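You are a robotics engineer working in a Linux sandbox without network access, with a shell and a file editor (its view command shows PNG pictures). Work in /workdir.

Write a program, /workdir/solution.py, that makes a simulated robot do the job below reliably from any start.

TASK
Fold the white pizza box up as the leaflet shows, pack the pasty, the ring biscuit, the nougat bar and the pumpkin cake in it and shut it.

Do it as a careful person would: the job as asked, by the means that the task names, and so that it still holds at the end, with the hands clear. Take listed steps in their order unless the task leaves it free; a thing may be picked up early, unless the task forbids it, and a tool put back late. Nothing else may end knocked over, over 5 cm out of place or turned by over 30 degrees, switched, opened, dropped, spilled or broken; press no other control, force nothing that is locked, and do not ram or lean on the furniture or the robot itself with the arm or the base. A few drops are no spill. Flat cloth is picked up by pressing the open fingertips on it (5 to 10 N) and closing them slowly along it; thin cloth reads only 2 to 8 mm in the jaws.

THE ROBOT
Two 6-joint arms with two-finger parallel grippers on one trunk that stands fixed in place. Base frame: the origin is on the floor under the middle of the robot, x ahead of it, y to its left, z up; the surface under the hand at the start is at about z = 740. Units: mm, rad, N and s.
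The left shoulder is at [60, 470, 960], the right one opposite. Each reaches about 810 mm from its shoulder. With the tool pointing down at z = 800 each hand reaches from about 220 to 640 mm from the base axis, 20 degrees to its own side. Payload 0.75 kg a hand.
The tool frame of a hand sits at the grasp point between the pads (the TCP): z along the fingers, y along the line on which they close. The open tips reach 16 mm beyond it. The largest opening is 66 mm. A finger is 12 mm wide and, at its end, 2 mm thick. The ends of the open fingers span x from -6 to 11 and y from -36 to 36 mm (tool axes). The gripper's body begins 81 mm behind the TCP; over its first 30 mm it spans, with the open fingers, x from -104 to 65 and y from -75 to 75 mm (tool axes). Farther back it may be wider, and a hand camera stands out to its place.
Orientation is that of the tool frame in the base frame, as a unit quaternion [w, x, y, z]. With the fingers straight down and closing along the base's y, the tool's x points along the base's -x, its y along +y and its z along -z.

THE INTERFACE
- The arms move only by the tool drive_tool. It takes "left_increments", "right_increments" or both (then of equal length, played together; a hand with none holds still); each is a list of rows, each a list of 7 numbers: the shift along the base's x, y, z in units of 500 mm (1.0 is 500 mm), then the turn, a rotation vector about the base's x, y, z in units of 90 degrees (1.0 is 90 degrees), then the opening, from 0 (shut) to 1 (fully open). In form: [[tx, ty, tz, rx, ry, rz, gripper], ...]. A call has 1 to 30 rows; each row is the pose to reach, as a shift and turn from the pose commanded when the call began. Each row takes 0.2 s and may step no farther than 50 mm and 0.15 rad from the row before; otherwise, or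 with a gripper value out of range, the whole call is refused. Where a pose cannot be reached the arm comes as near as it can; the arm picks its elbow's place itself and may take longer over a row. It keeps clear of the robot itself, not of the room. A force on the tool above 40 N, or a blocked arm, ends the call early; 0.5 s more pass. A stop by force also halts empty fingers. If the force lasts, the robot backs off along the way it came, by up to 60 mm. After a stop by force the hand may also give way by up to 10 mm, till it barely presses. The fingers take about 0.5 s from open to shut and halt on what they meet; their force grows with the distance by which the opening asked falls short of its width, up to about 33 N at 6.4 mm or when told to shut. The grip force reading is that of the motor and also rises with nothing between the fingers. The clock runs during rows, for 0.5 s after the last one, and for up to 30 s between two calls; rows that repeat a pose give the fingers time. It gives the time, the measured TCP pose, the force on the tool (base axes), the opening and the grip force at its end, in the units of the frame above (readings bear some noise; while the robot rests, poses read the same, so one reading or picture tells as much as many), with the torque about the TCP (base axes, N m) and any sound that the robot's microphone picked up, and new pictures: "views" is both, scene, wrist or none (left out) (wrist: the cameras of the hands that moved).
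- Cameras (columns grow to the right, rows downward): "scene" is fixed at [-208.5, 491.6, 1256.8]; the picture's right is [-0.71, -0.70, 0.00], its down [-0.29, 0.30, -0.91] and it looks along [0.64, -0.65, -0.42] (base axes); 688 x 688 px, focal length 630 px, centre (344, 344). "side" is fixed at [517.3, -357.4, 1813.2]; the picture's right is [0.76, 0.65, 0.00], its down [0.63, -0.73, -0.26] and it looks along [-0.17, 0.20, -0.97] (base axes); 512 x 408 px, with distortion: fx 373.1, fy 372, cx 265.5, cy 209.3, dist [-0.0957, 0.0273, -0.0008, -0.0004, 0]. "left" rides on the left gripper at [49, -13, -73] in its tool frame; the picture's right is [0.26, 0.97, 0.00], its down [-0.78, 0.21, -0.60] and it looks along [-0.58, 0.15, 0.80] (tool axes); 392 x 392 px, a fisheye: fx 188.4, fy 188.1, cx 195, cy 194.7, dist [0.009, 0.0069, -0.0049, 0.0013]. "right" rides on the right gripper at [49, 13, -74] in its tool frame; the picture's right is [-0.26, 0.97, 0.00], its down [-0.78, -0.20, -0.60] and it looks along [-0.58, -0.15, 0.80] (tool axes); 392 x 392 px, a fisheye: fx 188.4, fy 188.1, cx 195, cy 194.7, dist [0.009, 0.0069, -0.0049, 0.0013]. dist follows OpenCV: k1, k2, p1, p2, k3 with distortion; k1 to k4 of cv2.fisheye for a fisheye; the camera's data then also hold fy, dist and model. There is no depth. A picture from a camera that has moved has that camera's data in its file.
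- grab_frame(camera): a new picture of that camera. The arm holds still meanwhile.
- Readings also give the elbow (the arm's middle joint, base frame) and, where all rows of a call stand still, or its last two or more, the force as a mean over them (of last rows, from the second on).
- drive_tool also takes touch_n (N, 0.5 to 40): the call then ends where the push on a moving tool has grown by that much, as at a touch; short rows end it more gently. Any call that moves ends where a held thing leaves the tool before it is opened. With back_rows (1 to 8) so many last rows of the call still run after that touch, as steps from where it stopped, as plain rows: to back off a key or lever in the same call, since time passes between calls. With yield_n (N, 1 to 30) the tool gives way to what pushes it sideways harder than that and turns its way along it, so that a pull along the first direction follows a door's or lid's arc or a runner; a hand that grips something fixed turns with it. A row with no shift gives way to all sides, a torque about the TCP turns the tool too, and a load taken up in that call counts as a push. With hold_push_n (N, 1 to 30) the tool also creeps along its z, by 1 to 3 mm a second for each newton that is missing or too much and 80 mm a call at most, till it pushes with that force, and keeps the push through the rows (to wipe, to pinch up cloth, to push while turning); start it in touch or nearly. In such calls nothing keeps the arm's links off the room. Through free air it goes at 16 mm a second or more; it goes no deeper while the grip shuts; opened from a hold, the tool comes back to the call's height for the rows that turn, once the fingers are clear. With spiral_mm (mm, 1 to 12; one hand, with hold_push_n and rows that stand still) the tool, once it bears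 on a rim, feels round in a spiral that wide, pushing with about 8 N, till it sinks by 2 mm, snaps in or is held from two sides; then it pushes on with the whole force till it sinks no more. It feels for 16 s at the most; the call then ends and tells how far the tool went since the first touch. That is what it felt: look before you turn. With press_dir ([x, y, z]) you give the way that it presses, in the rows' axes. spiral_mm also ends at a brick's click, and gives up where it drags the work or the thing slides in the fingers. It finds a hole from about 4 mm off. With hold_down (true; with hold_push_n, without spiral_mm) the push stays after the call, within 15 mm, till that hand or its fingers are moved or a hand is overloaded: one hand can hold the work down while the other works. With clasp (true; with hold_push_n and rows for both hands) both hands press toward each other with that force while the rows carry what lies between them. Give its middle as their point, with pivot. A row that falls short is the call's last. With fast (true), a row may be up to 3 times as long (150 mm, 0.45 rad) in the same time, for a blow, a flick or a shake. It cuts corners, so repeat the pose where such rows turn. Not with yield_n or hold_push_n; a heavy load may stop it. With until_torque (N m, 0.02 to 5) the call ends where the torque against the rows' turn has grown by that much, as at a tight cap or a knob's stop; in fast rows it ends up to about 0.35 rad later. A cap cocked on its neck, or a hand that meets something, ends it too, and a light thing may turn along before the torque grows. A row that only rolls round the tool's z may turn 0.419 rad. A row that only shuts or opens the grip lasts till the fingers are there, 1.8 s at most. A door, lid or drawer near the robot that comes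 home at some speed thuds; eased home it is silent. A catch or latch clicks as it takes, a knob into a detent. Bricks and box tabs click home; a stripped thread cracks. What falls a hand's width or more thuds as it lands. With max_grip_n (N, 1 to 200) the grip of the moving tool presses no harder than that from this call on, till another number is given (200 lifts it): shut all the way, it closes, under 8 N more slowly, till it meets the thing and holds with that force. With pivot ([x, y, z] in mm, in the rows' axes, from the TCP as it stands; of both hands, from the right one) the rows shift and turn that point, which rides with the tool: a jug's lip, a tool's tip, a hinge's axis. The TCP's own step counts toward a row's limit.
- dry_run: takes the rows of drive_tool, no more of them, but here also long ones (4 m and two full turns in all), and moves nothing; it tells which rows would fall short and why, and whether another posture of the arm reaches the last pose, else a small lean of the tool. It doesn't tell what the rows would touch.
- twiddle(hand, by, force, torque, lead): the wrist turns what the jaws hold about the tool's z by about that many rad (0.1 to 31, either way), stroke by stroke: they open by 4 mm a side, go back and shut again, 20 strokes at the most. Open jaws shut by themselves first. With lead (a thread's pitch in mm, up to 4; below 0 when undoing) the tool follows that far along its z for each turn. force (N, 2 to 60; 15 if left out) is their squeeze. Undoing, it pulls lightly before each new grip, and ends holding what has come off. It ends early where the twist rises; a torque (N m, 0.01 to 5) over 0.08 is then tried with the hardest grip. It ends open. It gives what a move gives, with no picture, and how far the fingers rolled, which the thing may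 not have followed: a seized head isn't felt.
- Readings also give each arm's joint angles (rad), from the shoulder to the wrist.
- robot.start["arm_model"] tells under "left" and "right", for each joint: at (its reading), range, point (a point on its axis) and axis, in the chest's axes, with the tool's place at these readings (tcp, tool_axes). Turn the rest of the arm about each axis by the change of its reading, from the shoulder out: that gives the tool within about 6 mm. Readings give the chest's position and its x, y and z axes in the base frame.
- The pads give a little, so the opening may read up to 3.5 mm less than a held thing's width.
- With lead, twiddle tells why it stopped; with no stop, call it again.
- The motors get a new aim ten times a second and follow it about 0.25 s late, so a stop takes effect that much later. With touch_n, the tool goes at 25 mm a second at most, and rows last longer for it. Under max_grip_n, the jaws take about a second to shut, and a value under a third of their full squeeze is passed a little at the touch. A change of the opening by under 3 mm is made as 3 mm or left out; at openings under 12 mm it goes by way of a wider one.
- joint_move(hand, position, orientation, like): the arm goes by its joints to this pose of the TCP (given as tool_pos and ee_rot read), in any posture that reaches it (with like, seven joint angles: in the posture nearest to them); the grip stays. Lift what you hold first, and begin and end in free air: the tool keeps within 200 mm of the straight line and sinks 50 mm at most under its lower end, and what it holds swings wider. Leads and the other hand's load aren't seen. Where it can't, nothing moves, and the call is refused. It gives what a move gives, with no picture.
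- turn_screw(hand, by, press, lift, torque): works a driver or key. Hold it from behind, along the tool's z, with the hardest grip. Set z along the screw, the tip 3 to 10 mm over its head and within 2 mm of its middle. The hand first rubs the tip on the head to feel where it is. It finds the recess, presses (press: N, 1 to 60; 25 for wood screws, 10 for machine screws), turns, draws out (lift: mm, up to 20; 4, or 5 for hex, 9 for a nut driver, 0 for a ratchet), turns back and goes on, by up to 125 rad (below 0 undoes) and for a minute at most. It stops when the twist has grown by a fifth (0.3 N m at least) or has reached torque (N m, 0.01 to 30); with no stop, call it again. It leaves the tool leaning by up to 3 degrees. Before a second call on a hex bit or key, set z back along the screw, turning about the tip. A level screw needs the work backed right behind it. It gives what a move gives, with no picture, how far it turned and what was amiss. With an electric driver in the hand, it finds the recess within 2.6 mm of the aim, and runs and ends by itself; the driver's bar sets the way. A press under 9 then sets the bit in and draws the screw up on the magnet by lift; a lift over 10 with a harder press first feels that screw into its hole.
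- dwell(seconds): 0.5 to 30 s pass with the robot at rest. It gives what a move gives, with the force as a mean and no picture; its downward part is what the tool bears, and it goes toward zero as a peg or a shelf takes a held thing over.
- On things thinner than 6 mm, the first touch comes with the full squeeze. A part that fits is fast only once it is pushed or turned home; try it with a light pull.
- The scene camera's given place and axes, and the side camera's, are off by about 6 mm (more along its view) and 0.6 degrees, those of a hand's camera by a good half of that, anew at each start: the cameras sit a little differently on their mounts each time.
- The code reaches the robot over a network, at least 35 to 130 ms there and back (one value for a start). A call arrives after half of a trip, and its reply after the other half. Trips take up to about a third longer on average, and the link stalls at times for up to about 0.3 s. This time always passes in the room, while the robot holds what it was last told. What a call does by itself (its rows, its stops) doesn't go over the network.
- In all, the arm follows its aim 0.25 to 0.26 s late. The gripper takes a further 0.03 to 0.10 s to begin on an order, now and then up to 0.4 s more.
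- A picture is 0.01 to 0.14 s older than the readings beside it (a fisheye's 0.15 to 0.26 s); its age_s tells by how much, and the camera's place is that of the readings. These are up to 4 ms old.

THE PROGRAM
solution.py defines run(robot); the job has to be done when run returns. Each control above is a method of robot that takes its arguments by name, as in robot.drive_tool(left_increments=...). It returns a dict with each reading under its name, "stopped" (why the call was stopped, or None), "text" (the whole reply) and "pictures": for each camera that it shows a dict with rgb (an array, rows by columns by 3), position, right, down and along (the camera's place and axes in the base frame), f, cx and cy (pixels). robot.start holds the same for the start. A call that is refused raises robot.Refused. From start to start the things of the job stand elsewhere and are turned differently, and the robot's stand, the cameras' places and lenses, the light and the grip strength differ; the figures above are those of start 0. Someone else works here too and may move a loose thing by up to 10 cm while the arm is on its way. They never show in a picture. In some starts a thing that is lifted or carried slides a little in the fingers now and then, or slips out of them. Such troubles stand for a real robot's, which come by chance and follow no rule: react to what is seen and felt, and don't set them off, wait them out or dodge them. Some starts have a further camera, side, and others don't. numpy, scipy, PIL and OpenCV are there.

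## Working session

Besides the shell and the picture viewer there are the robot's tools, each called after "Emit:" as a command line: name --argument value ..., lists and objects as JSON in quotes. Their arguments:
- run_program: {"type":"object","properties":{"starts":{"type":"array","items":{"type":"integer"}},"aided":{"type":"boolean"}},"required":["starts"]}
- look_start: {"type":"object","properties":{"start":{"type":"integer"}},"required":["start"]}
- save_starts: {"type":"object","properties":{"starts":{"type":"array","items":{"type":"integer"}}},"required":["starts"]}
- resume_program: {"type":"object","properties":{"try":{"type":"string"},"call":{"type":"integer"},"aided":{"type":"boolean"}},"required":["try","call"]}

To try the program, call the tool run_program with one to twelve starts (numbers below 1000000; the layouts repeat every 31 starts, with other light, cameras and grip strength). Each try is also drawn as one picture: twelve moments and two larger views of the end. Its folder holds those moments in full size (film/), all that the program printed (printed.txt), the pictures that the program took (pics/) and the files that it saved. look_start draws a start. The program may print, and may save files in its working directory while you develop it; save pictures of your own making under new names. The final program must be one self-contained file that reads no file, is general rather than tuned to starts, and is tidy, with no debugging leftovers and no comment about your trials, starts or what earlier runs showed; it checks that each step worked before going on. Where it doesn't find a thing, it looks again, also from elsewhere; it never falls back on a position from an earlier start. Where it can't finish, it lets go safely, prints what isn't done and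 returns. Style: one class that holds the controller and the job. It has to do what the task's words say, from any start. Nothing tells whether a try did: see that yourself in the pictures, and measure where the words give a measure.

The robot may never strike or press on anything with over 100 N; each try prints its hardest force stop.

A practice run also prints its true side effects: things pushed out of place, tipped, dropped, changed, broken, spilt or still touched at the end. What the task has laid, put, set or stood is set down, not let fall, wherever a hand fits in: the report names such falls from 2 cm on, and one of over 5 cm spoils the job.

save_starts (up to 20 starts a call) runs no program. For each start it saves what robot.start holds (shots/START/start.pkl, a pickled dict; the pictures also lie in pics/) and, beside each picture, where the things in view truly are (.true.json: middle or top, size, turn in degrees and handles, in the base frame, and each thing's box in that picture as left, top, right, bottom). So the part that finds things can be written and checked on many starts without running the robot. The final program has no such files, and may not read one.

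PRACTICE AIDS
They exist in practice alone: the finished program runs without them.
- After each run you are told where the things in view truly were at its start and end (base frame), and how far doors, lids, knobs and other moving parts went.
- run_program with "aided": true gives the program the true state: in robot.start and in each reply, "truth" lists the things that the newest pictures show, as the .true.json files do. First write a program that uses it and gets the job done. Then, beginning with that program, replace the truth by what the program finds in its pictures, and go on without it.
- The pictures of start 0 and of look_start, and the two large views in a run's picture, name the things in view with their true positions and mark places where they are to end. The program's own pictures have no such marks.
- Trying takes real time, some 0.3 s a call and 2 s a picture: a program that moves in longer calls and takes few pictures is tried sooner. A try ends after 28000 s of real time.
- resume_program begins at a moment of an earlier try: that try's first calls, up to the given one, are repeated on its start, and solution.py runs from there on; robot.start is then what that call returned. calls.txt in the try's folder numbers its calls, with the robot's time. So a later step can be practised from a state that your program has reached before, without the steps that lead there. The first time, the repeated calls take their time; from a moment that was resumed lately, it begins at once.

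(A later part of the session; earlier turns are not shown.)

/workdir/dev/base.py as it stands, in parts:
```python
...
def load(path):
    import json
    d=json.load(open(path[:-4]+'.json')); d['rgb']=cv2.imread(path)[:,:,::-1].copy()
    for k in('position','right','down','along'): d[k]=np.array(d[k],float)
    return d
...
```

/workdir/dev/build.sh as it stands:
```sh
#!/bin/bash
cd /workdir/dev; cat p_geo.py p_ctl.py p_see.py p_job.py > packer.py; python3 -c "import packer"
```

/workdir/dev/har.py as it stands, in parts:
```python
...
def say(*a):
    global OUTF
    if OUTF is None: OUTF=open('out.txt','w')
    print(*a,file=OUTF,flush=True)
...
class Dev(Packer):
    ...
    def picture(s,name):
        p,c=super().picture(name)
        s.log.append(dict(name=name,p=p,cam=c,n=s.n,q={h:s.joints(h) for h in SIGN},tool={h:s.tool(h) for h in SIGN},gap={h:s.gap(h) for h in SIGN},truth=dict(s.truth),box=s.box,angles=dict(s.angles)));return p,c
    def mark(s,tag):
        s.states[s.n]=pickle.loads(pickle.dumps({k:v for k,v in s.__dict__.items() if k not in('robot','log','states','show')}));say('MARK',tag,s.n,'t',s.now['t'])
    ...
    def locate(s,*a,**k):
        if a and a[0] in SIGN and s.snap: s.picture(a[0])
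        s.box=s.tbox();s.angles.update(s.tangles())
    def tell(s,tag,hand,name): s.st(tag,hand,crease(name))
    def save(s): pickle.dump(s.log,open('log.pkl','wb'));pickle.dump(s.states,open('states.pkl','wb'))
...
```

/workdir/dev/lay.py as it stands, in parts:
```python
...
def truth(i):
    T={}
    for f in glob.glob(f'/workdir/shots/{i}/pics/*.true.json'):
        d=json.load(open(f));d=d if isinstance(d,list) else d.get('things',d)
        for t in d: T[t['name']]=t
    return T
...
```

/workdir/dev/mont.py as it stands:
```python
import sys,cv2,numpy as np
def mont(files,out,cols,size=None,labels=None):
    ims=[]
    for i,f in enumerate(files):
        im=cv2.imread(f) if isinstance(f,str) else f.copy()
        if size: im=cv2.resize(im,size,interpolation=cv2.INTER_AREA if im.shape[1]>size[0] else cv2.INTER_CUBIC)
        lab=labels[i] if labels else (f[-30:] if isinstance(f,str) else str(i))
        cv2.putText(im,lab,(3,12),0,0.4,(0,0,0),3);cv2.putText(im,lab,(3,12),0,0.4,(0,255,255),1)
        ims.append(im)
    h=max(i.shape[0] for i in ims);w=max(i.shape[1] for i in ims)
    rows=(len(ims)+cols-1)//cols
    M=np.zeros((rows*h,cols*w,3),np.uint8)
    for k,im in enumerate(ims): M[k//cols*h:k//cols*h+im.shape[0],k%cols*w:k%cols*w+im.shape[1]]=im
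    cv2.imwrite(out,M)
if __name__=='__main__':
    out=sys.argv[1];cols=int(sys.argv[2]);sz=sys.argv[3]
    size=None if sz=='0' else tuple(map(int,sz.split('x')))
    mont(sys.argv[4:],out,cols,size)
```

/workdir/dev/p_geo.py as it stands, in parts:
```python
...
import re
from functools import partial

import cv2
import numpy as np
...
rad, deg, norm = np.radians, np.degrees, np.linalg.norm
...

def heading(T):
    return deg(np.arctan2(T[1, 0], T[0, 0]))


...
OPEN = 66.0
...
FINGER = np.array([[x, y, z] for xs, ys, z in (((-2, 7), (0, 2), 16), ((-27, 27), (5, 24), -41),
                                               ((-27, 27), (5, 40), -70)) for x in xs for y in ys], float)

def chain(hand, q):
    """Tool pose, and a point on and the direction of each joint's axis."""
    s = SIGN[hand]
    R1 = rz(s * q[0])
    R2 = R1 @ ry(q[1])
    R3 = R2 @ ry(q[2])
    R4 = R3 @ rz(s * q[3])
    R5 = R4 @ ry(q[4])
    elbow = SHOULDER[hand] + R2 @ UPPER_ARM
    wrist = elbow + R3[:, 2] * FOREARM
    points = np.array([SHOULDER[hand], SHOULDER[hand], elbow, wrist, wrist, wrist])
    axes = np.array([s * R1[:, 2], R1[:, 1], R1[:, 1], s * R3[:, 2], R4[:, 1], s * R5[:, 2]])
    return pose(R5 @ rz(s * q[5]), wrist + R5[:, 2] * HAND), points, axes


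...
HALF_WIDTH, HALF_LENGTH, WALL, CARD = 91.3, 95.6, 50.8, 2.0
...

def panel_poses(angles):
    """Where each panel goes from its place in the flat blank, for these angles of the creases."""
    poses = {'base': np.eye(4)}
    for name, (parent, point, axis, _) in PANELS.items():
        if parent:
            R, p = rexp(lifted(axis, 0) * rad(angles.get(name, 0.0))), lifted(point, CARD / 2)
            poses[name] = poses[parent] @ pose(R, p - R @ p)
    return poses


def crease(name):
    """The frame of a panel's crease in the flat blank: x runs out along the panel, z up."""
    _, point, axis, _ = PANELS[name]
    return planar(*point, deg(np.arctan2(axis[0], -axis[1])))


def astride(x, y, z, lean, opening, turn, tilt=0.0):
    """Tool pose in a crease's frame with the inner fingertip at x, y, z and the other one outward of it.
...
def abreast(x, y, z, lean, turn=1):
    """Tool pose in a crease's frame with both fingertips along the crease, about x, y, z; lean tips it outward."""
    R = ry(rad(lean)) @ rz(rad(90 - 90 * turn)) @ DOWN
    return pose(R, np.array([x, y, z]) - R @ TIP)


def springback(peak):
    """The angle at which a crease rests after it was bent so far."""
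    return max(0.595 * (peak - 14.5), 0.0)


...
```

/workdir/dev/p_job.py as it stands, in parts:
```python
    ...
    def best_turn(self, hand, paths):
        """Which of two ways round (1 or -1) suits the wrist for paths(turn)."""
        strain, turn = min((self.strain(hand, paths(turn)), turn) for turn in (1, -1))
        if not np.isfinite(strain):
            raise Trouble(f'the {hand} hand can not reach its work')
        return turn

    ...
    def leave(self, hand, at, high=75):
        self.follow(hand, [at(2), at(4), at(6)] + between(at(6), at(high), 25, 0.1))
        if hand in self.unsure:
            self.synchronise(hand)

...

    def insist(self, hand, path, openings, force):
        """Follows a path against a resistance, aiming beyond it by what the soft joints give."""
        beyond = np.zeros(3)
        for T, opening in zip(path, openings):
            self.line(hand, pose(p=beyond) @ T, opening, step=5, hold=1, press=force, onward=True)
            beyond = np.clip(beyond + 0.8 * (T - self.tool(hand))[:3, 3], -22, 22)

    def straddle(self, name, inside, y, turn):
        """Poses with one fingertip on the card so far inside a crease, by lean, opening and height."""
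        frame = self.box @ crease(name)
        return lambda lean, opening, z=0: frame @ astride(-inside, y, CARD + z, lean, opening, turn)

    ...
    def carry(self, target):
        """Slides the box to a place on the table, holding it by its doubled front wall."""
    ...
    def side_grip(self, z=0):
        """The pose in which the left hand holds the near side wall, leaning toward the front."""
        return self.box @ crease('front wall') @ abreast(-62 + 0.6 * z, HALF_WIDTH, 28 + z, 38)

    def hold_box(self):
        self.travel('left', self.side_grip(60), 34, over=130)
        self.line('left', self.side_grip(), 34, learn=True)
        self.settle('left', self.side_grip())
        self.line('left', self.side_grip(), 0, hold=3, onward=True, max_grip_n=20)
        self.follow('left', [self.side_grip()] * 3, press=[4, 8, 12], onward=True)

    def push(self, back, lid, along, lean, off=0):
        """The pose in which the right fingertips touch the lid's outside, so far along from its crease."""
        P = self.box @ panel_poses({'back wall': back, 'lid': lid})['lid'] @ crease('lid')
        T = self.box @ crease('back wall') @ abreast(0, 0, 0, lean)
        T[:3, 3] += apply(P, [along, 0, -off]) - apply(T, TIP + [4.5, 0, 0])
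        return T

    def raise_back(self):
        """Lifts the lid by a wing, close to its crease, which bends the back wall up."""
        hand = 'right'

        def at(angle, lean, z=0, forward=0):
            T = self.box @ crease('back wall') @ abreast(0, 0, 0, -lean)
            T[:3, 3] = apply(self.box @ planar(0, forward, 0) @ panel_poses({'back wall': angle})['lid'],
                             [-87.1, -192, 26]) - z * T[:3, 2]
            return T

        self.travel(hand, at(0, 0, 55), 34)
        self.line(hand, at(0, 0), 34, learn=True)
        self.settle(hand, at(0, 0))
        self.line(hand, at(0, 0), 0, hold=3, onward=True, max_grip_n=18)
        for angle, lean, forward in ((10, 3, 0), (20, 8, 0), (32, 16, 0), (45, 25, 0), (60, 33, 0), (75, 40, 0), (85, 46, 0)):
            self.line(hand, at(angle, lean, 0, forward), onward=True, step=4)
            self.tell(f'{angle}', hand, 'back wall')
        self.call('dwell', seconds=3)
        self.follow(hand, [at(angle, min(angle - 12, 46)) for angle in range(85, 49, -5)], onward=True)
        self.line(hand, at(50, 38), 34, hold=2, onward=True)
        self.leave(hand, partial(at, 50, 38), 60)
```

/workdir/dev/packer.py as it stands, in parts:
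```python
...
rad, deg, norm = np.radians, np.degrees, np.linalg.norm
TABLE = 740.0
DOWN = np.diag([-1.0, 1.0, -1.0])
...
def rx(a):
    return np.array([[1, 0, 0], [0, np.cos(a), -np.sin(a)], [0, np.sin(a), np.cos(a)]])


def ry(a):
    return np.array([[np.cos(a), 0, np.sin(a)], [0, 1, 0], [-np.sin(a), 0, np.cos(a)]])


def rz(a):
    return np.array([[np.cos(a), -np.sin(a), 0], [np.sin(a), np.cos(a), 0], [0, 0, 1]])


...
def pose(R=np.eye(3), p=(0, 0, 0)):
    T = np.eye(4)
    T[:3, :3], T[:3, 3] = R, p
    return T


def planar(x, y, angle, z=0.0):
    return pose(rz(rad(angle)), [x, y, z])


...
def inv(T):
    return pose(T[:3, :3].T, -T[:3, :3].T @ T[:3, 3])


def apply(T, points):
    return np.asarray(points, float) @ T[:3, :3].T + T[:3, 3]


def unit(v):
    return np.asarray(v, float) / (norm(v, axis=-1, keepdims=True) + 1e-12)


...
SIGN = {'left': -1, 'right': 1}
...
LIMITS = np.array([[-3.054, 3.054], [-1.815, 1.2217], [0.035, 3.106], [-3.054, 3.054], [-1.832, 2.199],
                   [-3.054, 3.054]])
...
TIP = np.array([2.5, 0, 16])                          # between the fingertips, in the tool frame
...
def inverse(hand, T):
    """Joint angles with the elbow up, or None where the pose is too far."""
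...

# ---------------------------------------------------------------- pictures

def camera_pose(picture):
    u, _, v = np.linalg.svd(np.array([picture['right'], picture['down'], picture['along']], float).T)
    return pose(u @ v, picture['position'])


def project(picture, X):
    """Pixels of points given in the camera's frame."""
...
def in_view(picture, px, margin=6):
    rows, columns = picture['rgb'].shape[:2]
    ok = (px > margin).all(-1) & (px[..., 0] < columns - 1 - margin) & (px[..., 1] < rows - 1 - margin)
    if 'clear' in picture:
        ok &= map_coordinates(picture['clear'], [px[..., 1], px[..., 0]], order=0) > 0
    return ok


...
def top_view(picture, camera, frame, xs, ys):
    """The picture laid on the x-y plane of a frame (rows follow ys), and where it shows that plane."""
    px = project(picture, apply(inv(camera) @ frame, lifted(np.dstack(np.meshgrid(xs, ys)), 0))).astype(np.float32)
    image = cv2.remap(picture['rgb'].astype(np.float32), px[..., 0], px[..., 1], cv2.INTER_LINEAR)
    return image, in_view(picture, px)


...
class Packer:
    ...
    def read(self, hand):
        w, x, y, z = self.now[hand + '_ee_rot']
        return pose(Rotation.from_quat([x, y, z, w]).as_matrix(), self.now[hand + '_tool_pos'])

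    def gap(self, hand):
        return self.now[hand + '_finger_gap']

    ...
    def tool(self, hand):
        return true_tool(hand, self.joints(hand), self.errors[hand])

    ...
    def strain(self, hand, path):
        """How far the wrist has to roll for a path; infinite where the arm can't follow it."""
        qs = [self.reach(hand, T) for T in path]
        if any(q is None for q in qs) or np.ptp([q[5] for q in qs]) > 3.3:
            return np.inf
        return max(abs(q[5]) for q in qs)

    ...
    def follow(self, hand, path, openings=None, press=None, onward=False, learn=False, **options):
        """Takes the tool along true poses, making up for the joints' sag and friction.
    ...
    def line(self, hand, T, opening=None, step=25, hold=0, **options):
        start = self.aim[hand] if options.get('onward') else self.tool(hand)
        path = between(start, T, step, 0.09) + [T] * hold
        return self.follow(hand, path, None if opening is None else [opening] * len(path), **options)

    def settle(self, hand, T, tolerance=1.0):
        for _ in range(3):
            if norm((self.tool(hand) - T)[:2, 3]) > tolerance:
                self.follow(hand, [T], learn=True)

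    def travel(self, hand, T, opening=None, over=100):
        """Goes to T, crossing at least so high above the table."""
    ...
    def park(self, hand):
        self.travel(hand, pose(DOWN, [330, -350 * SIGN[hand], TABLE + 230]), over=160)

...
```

View /workdir/dev/m1.png

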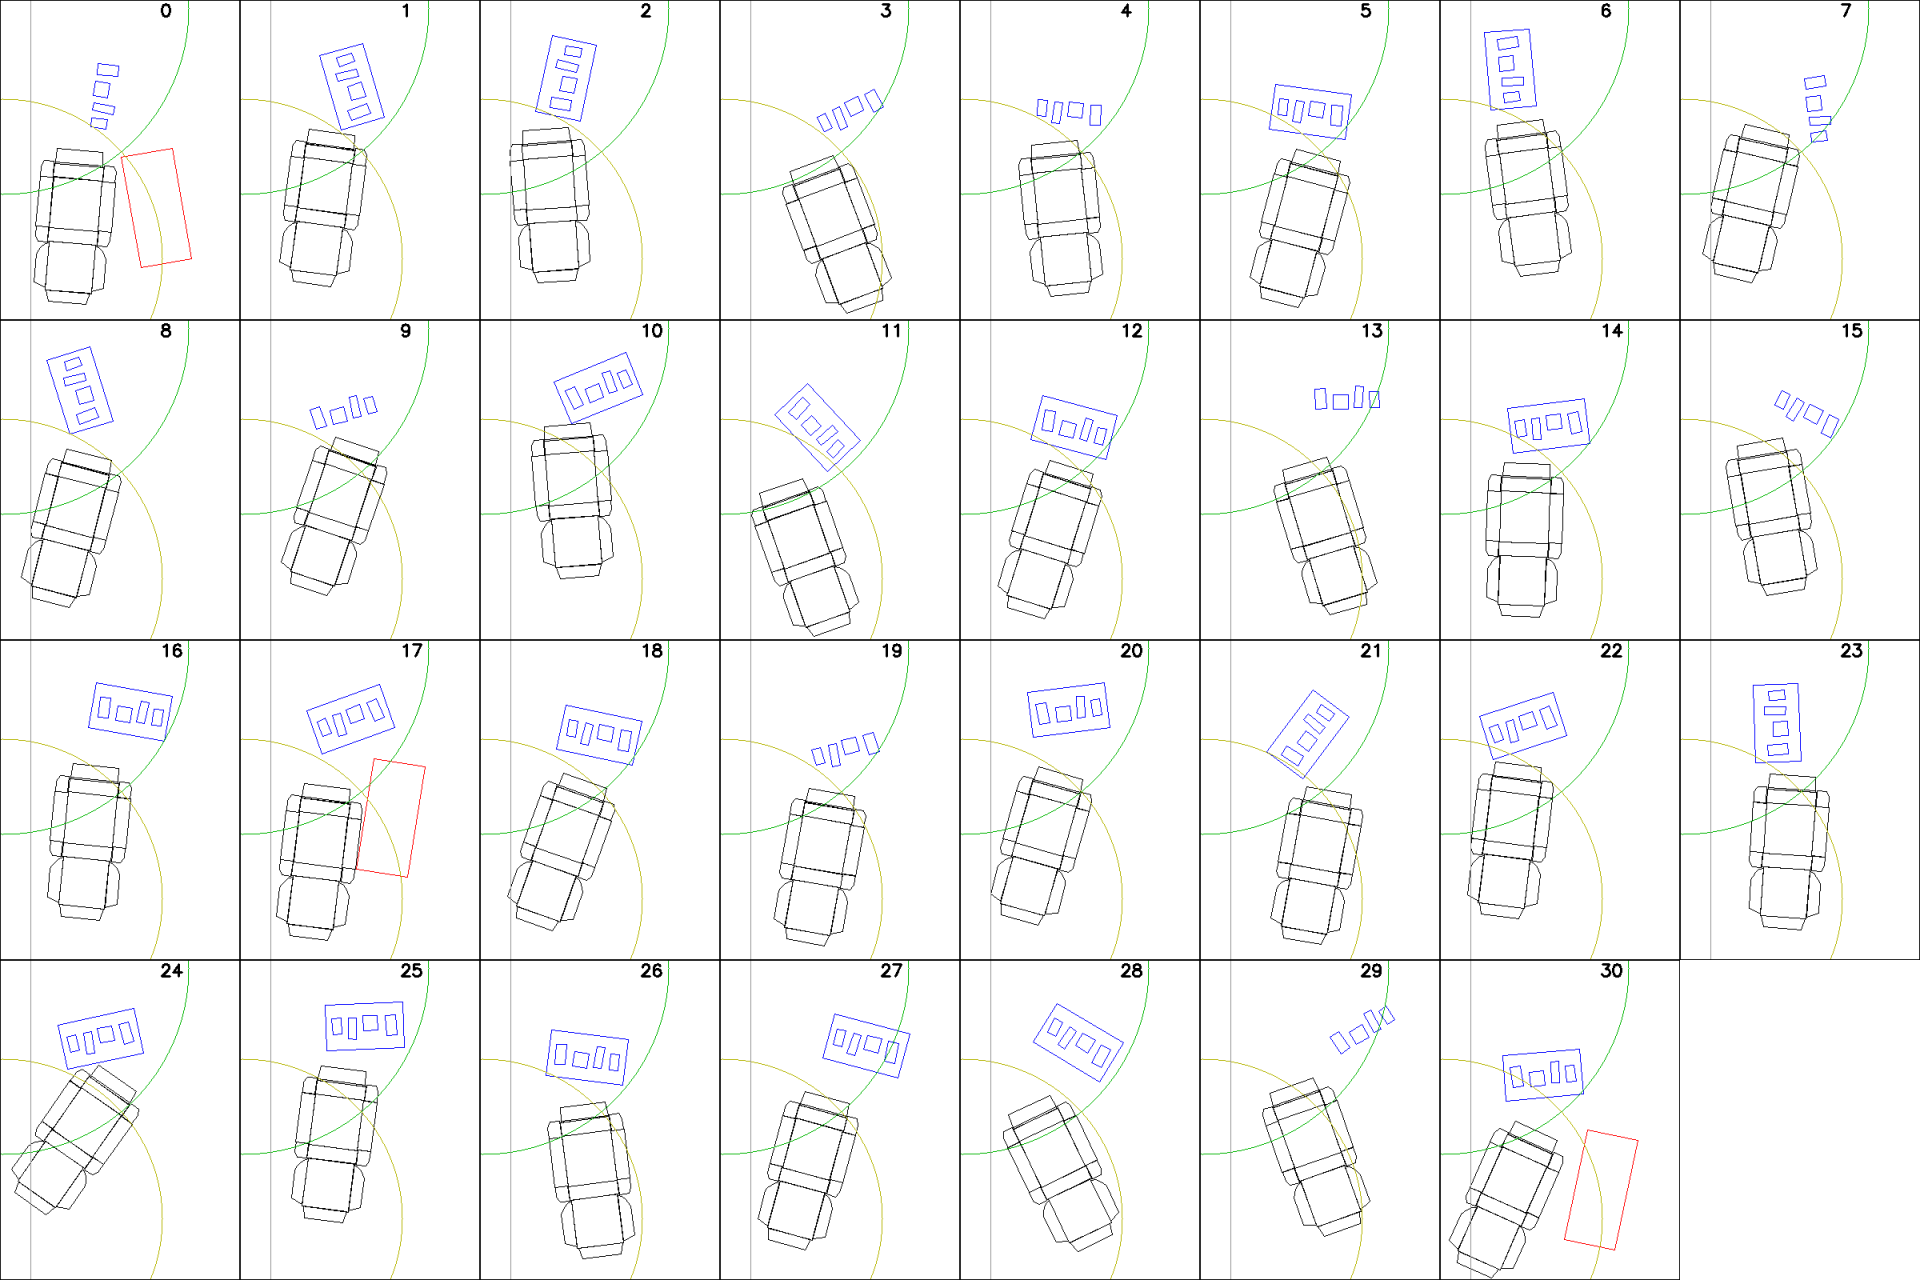

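```bash
cd /workdir; cat > dev/t9.py <<'E'
import sys; sys.path.insert(0,'/workdir/dev')
from lay import truth
from packer import *
import itertools
def ok(T):
    q=inverse('left',T)
    return q is not None and ((q>LIMITS[:,0]+.1)&(q<LIMITS[:,1]-.1)).all() and q[2]>.35
for i in range(31):
    T=truth(i);out=[]
    for n in('pasty','ring biscuit','nougat bar','pumpkin cake'):
        if n not in T: out.append(n[:4]+' ?');continue
        t=T[n];best=None
        for lean,tilt,ye,fl in itertools.product(range(-36,37,4),range(-28,29,4),(0,-10,10,-20,20) if 'ring' not in n else range(-90,90,15),(0,180)):
            cost=abs(lean)/4+abs(tilt)+(abs(ye)*.6 if 'ring' not in n else 0)
            if best and cost>=best[0]: continue
            R=rz(rad(t['yaw']+ye+fl))@ry(rad(lean))@rx(rad(tilt))@DOWN
            if ok(pose(R,np.r_[t['centre'][:2],749]-R@TIP)): best=(cost,lean,tilt,ye if 'ring' not in n else 0)
        d=norm(np.array(t['centre'][:2])-[60,470])
        if d>595: out.append(f"{n[:4]} {d:.0f} {best[1:] if best else None}")
    print(i,'; '.join(out))
E
python3 dev/t9.py; python3 dev/mont.py dev/m2.png 2 0 shots/13/pics/000_scene.png shots/29/pics/000_scene.png shots/3/pics/000_left.png shots/5/pics/000_left.png
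```

```text
0 
1 
2 
3 past 665 (28, 0, 0); ring 616 (8, 0, 0); noug 603 (-8, 0, 0)
4 past 641 (36, 0, 0)
5 past 644 (-28, 4, 0)
6 
7 ring 608 (-8, 0, 0); noug 668 (-32, -4, 0); pump 702 (-32, -24, 0)
8 
9 
10 
11 pump 620 (0, -12, 0)
12 noug 600 (-12, 0, 0); pump 657 (-32, 12, 0)
13 noug 641 (-12, 12, 0); pump 698 (-28, 28, 0)
14 past 609 (8, 0, 0)
15 past 664 (0, -24, 0)
16 pump 637 (8, -12, 0)
17 
18 past 637 (-20, 8, 0)
19 past 662 (32, 0, 0); ring 603 (-8, 0, 0)
20 
21 
22 
23 
24 
25 past 597 (-8, 0, 0)
26 pump 608 (12, 0, 0)
27 past 709 (32, -28, 20); ring 631 (12, 0, 0)
28 past 616 (0, -8, 0)
29 ring 638 (-16, 0, 0); noug 667 (-36, 4, 0); pump 714 (-36, 28, 0)
30 pump 622 (-16, 0, 0)
```

View /workdir/dev/m2.png

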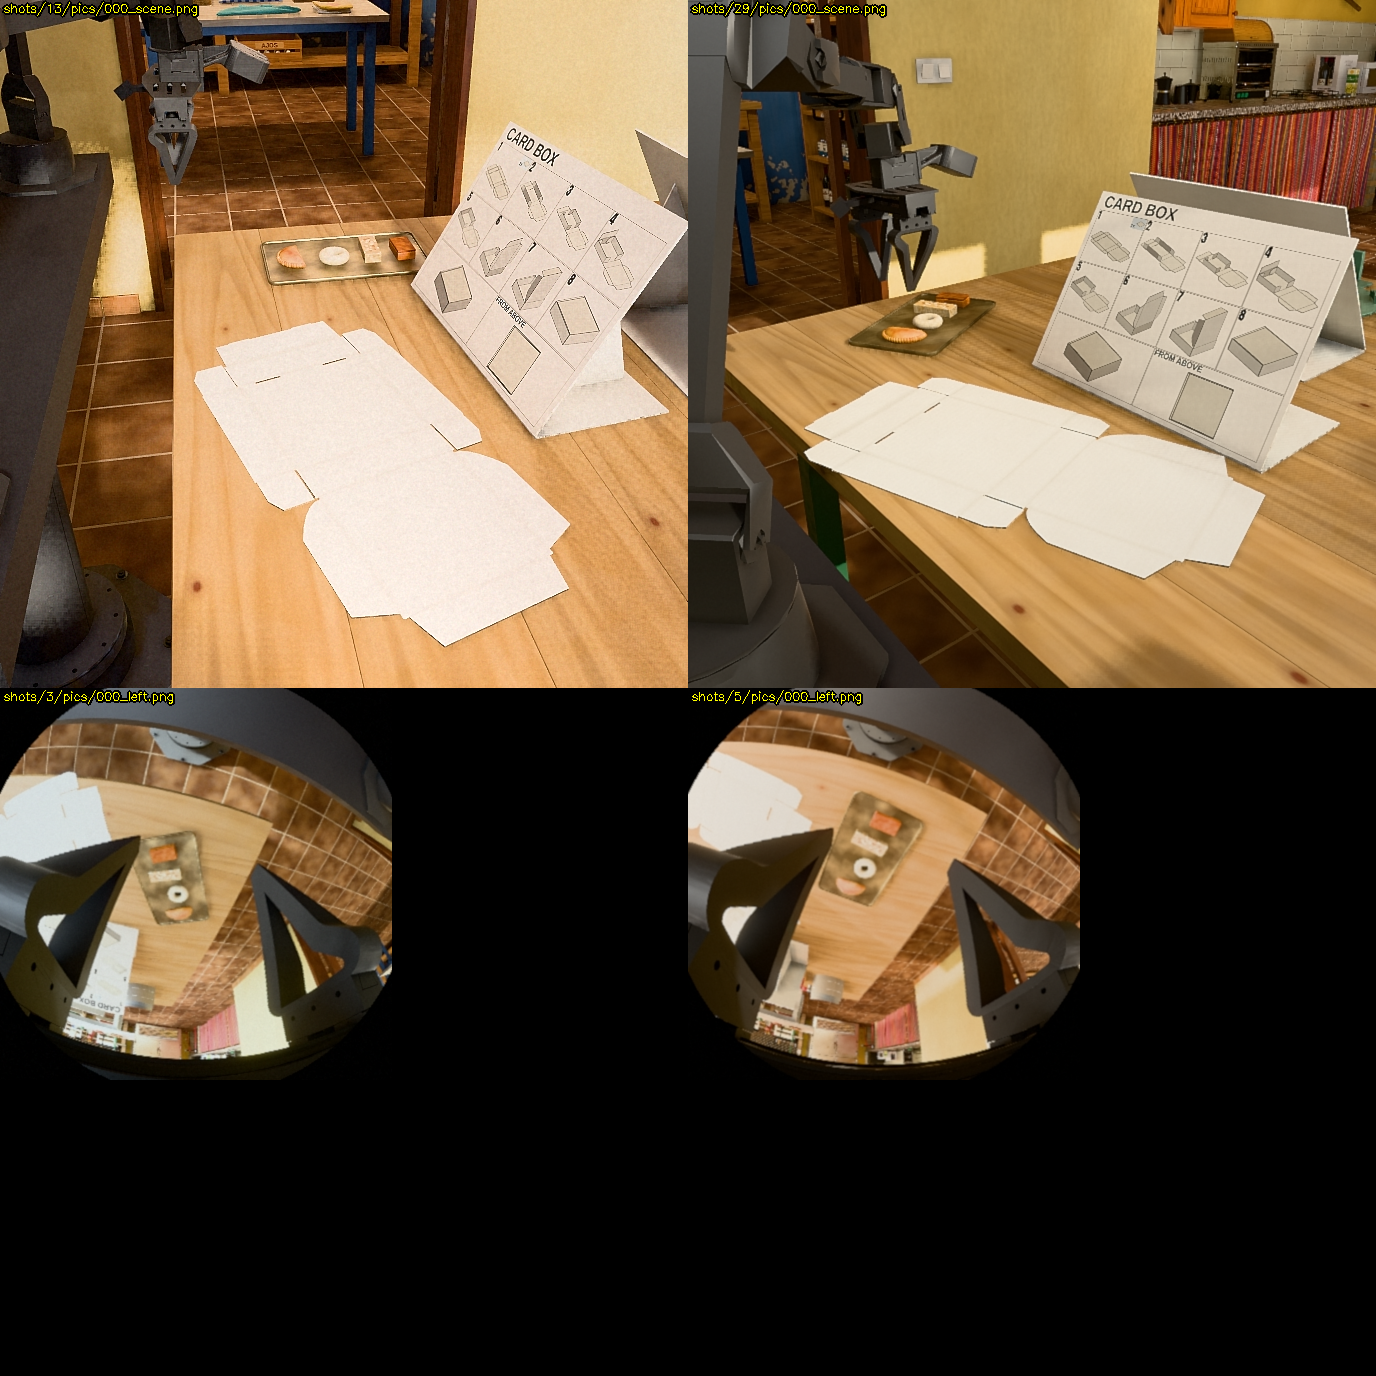

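```bash
cd /workdir; cat > dev/t10.py <<'E'
import sys,pickle; sys.path.insert(0,'/workdir/dev')
from packer import *
xs,ys=np.arange(50,950,3.),np.arange(500,-750,-3.)
W=np.zeros((4*len(ys),8*len(xs),3),np.uint8)
for i in range(31):
    S=pickle.load(open(f'shots/{i}/start.pkl','rb'));p=S['pictures']['scene']
    im,ok=top_view(p,camera_pose(p),planar(0,0,0,TABLE),xs,ys);im=np.uint8(im*ok[...,None])
    if 'side' in S['pictures']:
        p=S['pictures']['side'];im2,ok2=top_view(p,camera_pose(p),planar(0,0,0,TABLE),xs,ys);im=np.where((ok2&~ok)[...,None],np.uint8(im2),im)
    im=np.ascontiguousarray(im[...,::-1])
    for x in(200,300,400,500,600,700): cv2.line(im,((x-50)//3,0),((x-50)//3,999),(255,0,0) if x==400 else (0,150,0))
    for y in(0,-200,-400): cv2.line(im,(0,(500-y)//3),(999,(500-y)//3),(255,0,0) if y==-200 else (0,150,0))
    cv2.putText(im,str(i)+('s' if 'side' in S['pictures'] else ''),(200,20),0,.8,(255,255,0),2)
    W[i//8*len(ys):(i//8+1)*len(ys),i%8*len(xs):(i%8+1)*len(xs)]=im
cv2.imwrite('dev/m1.png',cv2.resize(W,None,fx=.8,fy=.8,interpolation=cv2.INTER_AREA))
E
python3 dev/t10.py
```

```text
(no output)
```

View /workdir/dev/m1.png

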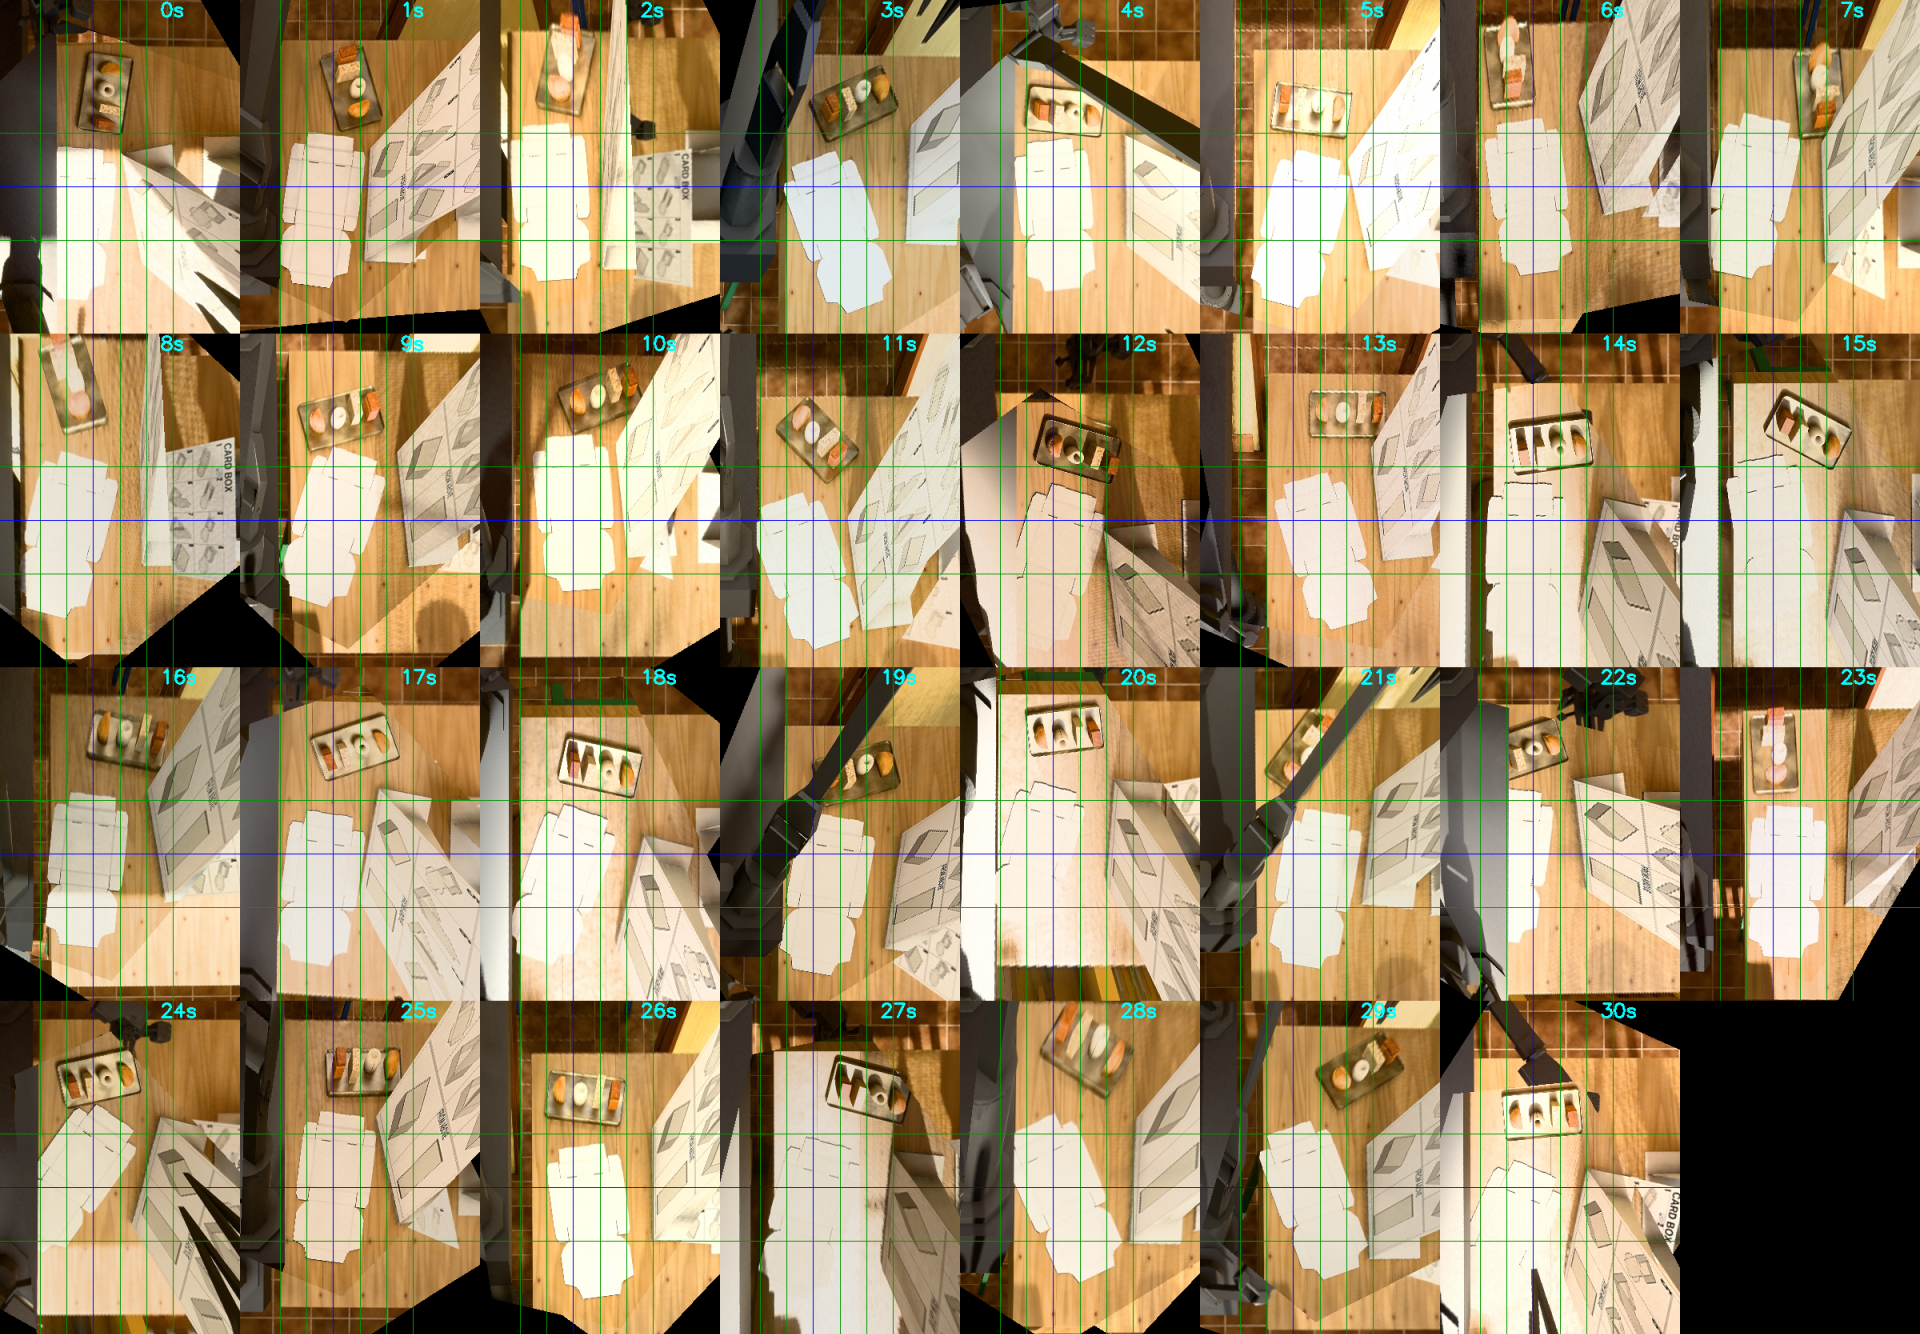

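```bash
cd /workdir; cat > dev/t11.py <<'E'
import sys,pickle; sys.path.insert(0,'/workdir/dev')
from packer import *
ims=[]
for i in range(40):
    S=pickle.load(open(f'shots/{i}/start.pkl','rb'));p=S['pictures']['scene'];C=camera_pose(p)
    for h in SIGN:
        w,x,y,z=S[h+'_ee_rot'];T=pose(Rotation.from_quat([x,y,z,w]).as_matrix(),S[h+'_tool_pos'])
        d=unit(inv(T)[:3,:3]@C[:3,3]+inv(T)[:3,3]+[0,0,80]);px=project(p,apply(inv(C)@T,[[0,0,20],[0,0,-180],[-120,0,-100],[80,0,-100]]))
        if abs(d[1])>.88 and in_view(p,px).all():
            xs,zs=np.arange(-140,100,.5),np.arange(-200,40,.5);X,Z=np.meshgrid(xs,zs)
            q=project(p,apply(inv(C)@T,np.dstack([X,0*X,Z]))).astype(np.float32)
            im=np.ascontiguousarray(cv2.remap(p['rgb'],q[...,0],q[...,1],cv2.INTER_CUBIC)[...,::-1])
            for a in range(-140,100,20): cv2.line(im,((a+140)*2,0),((a+140)*2,999),(0,255,0) if a else (255,0,0))
            for a in range(-200,40,20): cv2.line(im,(0,(a+200)*2),(999,(a+200)*2),(0,255,0) if a else (255,0,0))
            cv2.putText(im,f'{i}{h[0]} {d.round(2)}',(5,20),0,.6,(0,0,255),2);ims.append((abs(d[1]),im))
ims=[m for _,m in sorted(ims,key=lambda a:-a[0])][:4];print(len(ims))
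cv2.imwrite('dev/m1.png',np.hstack(ims))
E
python3 dev/t11.py
```

```text
4
```

View /workdir/dev/m1.png

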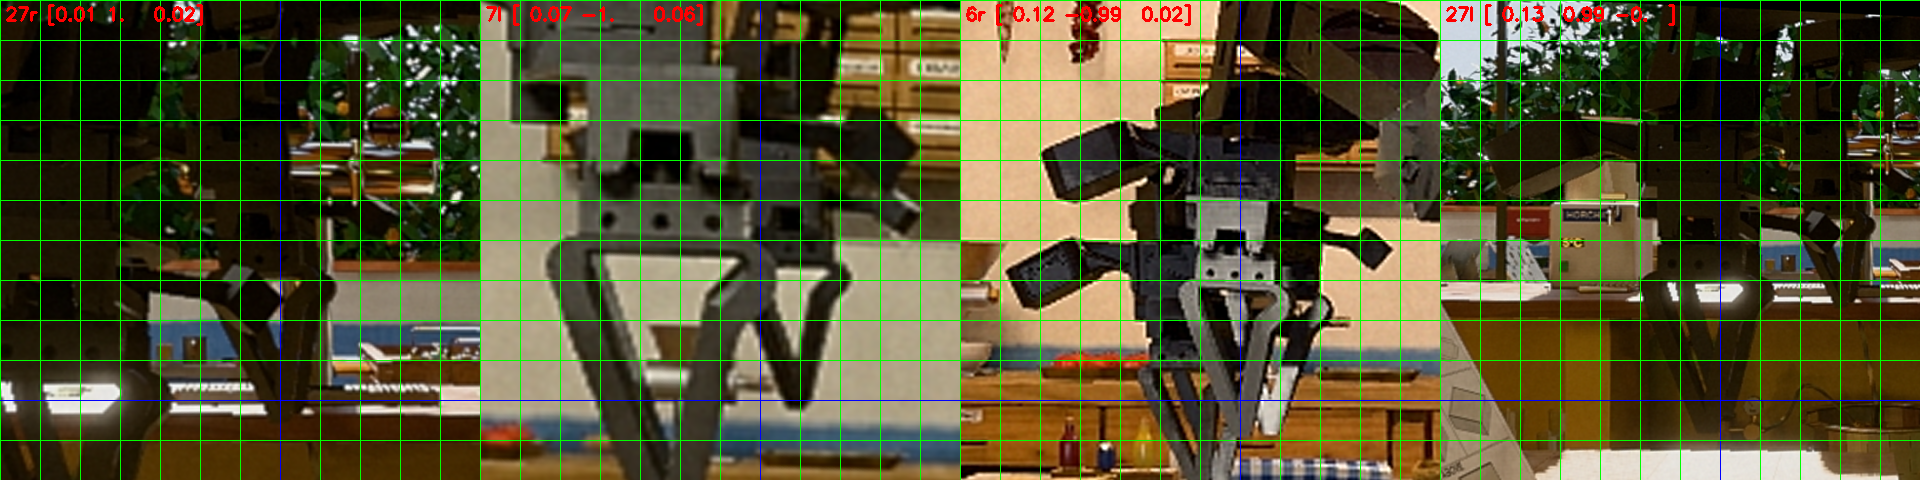

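```bash
cd /workdir
python3 - <<'E'
import re
s=open('dev/p_geo.py').read()
s=s.replace('''

def chain(hand, q):''','''# Corners of the gripper's rail, its two camera brackets and the wrist.
BODY = np.array([[x, side * y, z] for side in (1, -1) for x, y, z in (
    (-30, 75, -70), (30, 75, -70), (65, 25, -75), (-100, 22, -102), (-104, 22, -128), (-45, 45, -200), (45, 45, -200))])


def hand_points(gap):
    """Points on the outside of the hand, in the tool frame."""
    fingers = np.vstack([FINGER * [1, side, 1] + [0, side * gap / 2, 0] for side in (1, -1)]).reshape(2, 3, 4, 3)
    return np.vstack([np.linspace(fingers[:, :2], fingers[:, 1:], 6).reshape(-1, 3), BODY])


def chain(hand, q):''',1)
s=s.replace('''

def panel_poses(angles):''','''TRAY, TRAY_FLOOR = (290.0, 170.0), 4.0
# Each food: length, width, height, and its place in the box.
FOODS = {'pasty': (76, 40, 20, (33, -40)), 'nougat bar': (80, 30, 18, (-36, -40)),
         'pumpkin cake': (60, 34, 20, (36, 37)), 'ring biscuit': (55, 55, 18, (-27, 36))}
SOFT_GRIP = 4.0


def panel_poses(angles):''',1)
s=s.replace('''

def springback(peak):''','''

def holding_food(lean, tilt, width):
    """Tool pose in a food's frame (x along it, the origin under its middle), the fingers on its long sides."""
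    R = ry(rad(lean)) @ rx(rad(tilt)) @ DOWN
    return pose(R, [0, 0, 10 + width / 2 * np.sin(rad(abs(tilt)))] - R @ (TIP - [0, 0, 7]))


def fits_inside(T, gap):
    """Whether the hand, at a pose in the box's frame, is clear of the walls."""
    points = apply(T, hand_points(gap))
    return np.abs(points[points[:, 2] < WALL + 4, :2]).max() < 87


def springback(peak):''',1)
open('dev/p_geo.py','w').write(s)
s=open('dev/p_job.py').read()
a=s.index("    def insist(");b=s.index("    def straddle(");s=s[:a]+s[b:]
a=s.index("    def push(");b=s.index("    def raise_back(");s=s[:a]+s[b:]
s+='''        self.follow('left', [self.side_grip()] * 3, press=[8, 4, 0], onward=True)
        self.line('left', self.side_grip(), 34, hold=2, onward=True)
        self.leave('left', self.side_grip, 60)

    # ------------------------------------------------------------ packing

    def plan_grasp(self, name, food):
        """The gentlest lean in which the left hand can both take a food and lay it in its place, or None."""
        length, width, _, slot = FOODS[name]
        for tilt, lean in product((0, 6, -6, 12, -12), (0, 10, -10, 16, -16, 21, -21, 26, -26, 30, -30)):
            grasp = holding_food(lean, tilt, width)
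            takes = [food @ planar(0, 0, a) @ grasp for a in range(0, 360, 180 if length > width else 20)]
            lays = [planar(*slot, a, CARD) @ grasp for a in (90, -90)]
            lays = [self.box @ T for T in lays if fits_inside(T, width + 6)]
            takes, lays = ([T for T in poses if np.isfinite(self.strain('left', [T, raised(T, 62)]))]
                           for poses in (takes, lays))
            if takes and lays:
                return min(product(takes, lays), key=lambda pair: self.strain('left', pair))
        return None

    def pack(self, name):
        """Moves a food from where it lies to its place in the box."""
        hand, width = 'left', FOODS[name][1]
        wide = min(width + 18, OPEN)
        take, lay = self.plan_grasp(name, self.find_food(name))
        self.travel(hand, raised(take, 45), wide)
        self.picture(hand)
        self.line(hand, raised(take, 22), learn=True)
        self.settle(hand, raised(take, 20))
        self.line(hand, take, step=8, learn=True)
        self.food(f'{name} down')
        self.line(hand, take, 0, hold=6, onward=True, max_grip_n=SOFT_GRIP)
        self.food('gripped')
        self.travel(hand, raised(lay, 60), over=72)
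        self.picture(hand)
        self.food('over')
        self.line(hand, raised(lay, 8), step=12, learn=True)
        self.line(hand, raised(lay, -1), step=3, onward=True)
        self.food('low')
        self.line(hand, raised(lay, -1), self.gap(hand) + 8, hold=2, onward=True)
        self.follow(hand, [raised(lay, z) for z in (3, 10, 25, 45, 62)], onward=True)
        self.picture(hand)
        self.food('left')

    # ------------------------------------------------------------ shutting

    def shut(self):
        """The right hand swings the lid over; the left one stops the box from sliding and tucks the flap in."""
        back, front = self.box @ crease('back wall'), self.box @ crease('front wall')
        way = [(250, 85), (225, 90), (205, 100), (185, 112), (165, 125), (140, 140), (115, 152), (95, 160), (75, 166),
               (62, 135), (48, 100), (34, 72), (24, 72), (14, 72), (6, 72), (0, 72)]

        def behind(x, z, lean=-45, way_round=None):
            return back @ astride(x, 0, z, lean, OPEN, way_round or turn)

        def on_flap(gape, bend, off=3, out=24):
            flap = panel_poses({'back wall': 90, 'lid': 90 - gape, 'lid flap': bend})['lid flap'] @ crease('lid flap')
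            x, _, z = apply(inv(crease('front wall')) @ flap, [out, 0, -off])
            return front @ abreast(x, 0, z, 45)

        turn = self.best_turn('right', lambda way_round: [behind(x, z, -45, way_round) for x, z in way])
        self.travel('left', front @ abreast(16, 0, 70, 40), 60)
        self.line('left', front @ abreast(14, 0, 40, 40))
        self.line('left', front @ abreast(4, 0, 36, 40), learn=True)
        self.travel('right', behind(265, 170), OPEN, over=230)
        self.line('right', behind(*way[0]))
        self.follow('right', [behind(*step) for step in way[1:]], onward=True)
        self.line('right', behind(-43, 72), step=3, onward=True, hold=1)
        self.tell('swung', 'right', 'back wall')
        self.follow('left', [front @ abreast(x, 0, z, 45) for x, z in ((15, 45), (28, 70), (32, 100), (28, 130), (12, 145))]
                    + [on_flap(28, 55, 10)], [40] * 6, onward=True)
        self.settle('left', on_flap(28, 55, 10))
        self.follow('left', [on_flap(*step) for step in ((28, 58), (27, 65), (26, 72), (24.5, 80), (23, 88), (22, 96),
                                                         (21, 103), (21, 107))], onward=True)
        self.tell('bent', 'left', 'front wall')
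        for gape in (18, 15, 12, 9):
            self.line('right', behind(-45, 52 + 46 * np.tan(rad(gape))), step=2, onward=True, hold=1)
            if gape > 9:
                self.line('left', on_flap(gape, 107, out=22), step=4, onward=True, hold=1)
            self.tell(f'{gape}', 'left', 'front wall')
        self.follow('left', [front @ abreast(x, 0, z, 45) for x, z in ((-7, 68), (0, 70), (10, 75), (25, 85))], onward=True)
        for lean, z, force in ((-38, 57, 2), (-30, 53, 5), (-30, 52, 10)):
            self.line('right', behind(2 - OPEN * np.cos(rad(lean)), z, lean), step=3, onward=True, hold=2, press=force)
        self.tell('pressed', 'right', 'back wall')
        self.follow('right', [behind(-55 + 0.5 * z, 53 + z, -30) for z in (0, 2, 4, 7, 10, 20, 40, 60, 90, 120)], onward=True)
'''
open('dev/p_job.py','w').write(s)
s=open('dev/p_geo.py').read()
s=s.replace("from functools import partial\n","from functools import partial\nfrom itertools import product\n")
s=s.replace('''

def heading(T):''','''

def raised(T, z):
    return planar(0, 0, 0, z) @ T


def heading(T):''',1)
open('dev/p_geo.py','w').write(s)
s=open('dev/har.py').read()
s=s.replace("    def tell(s,","""    def find_food(s,name):
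        s.cur=name;t=s.truth[name];return planar(*t['centre'][:2],t['yaw'],t['foot_top_z'][0])
    def food(s,tag):
        t=s.truth[s.cur];T=s.tool('left');say(tag,'tip',apply(T,TIP),'lean',round(deg(np.arccos(-T[2,2]))),'g',s.gap('left'),s.now['left_grip_force'],'F',np.round(s.now['left_force']),t['centre'],t['yaw'],t['tilt'],'?'*(s.cur not in s.fresh),'inbox',apply(inv(s.box),t['centre']))
    def tell(s,""")
open('dev/har.py','w').write(s)
E
dev/build.sh
cat > solution.py <<'E'
import sys; sys.path.insert(0,'/workdir/dev')
from har import *
@main
def run(robot):
    c=Dev(robot,('083_start1',439));c.show=('P','L','K','Rw','Lw');c.locate()
    say({k:(v['centre'],v['yaw']) for k,v in c.truth.items() if 'pizza' not in k})
    c.carry(planar(320,-110,8,TABLE));c.locate('right');say(c.box[:2,3],heading(c.box));c.mark('carried')
    c.hold_box();c.raise_back();c.park('right');c.locate('left');c.tell('raised','left','front wall');c.mark('raised')
    for n in FOODS: c.pack(n);c.mark(n)
    c.locate('left');c.shut();c.picture('left');c.tell('end','right','back wall');c.mark('end')
E
```

```text
(no output)
```

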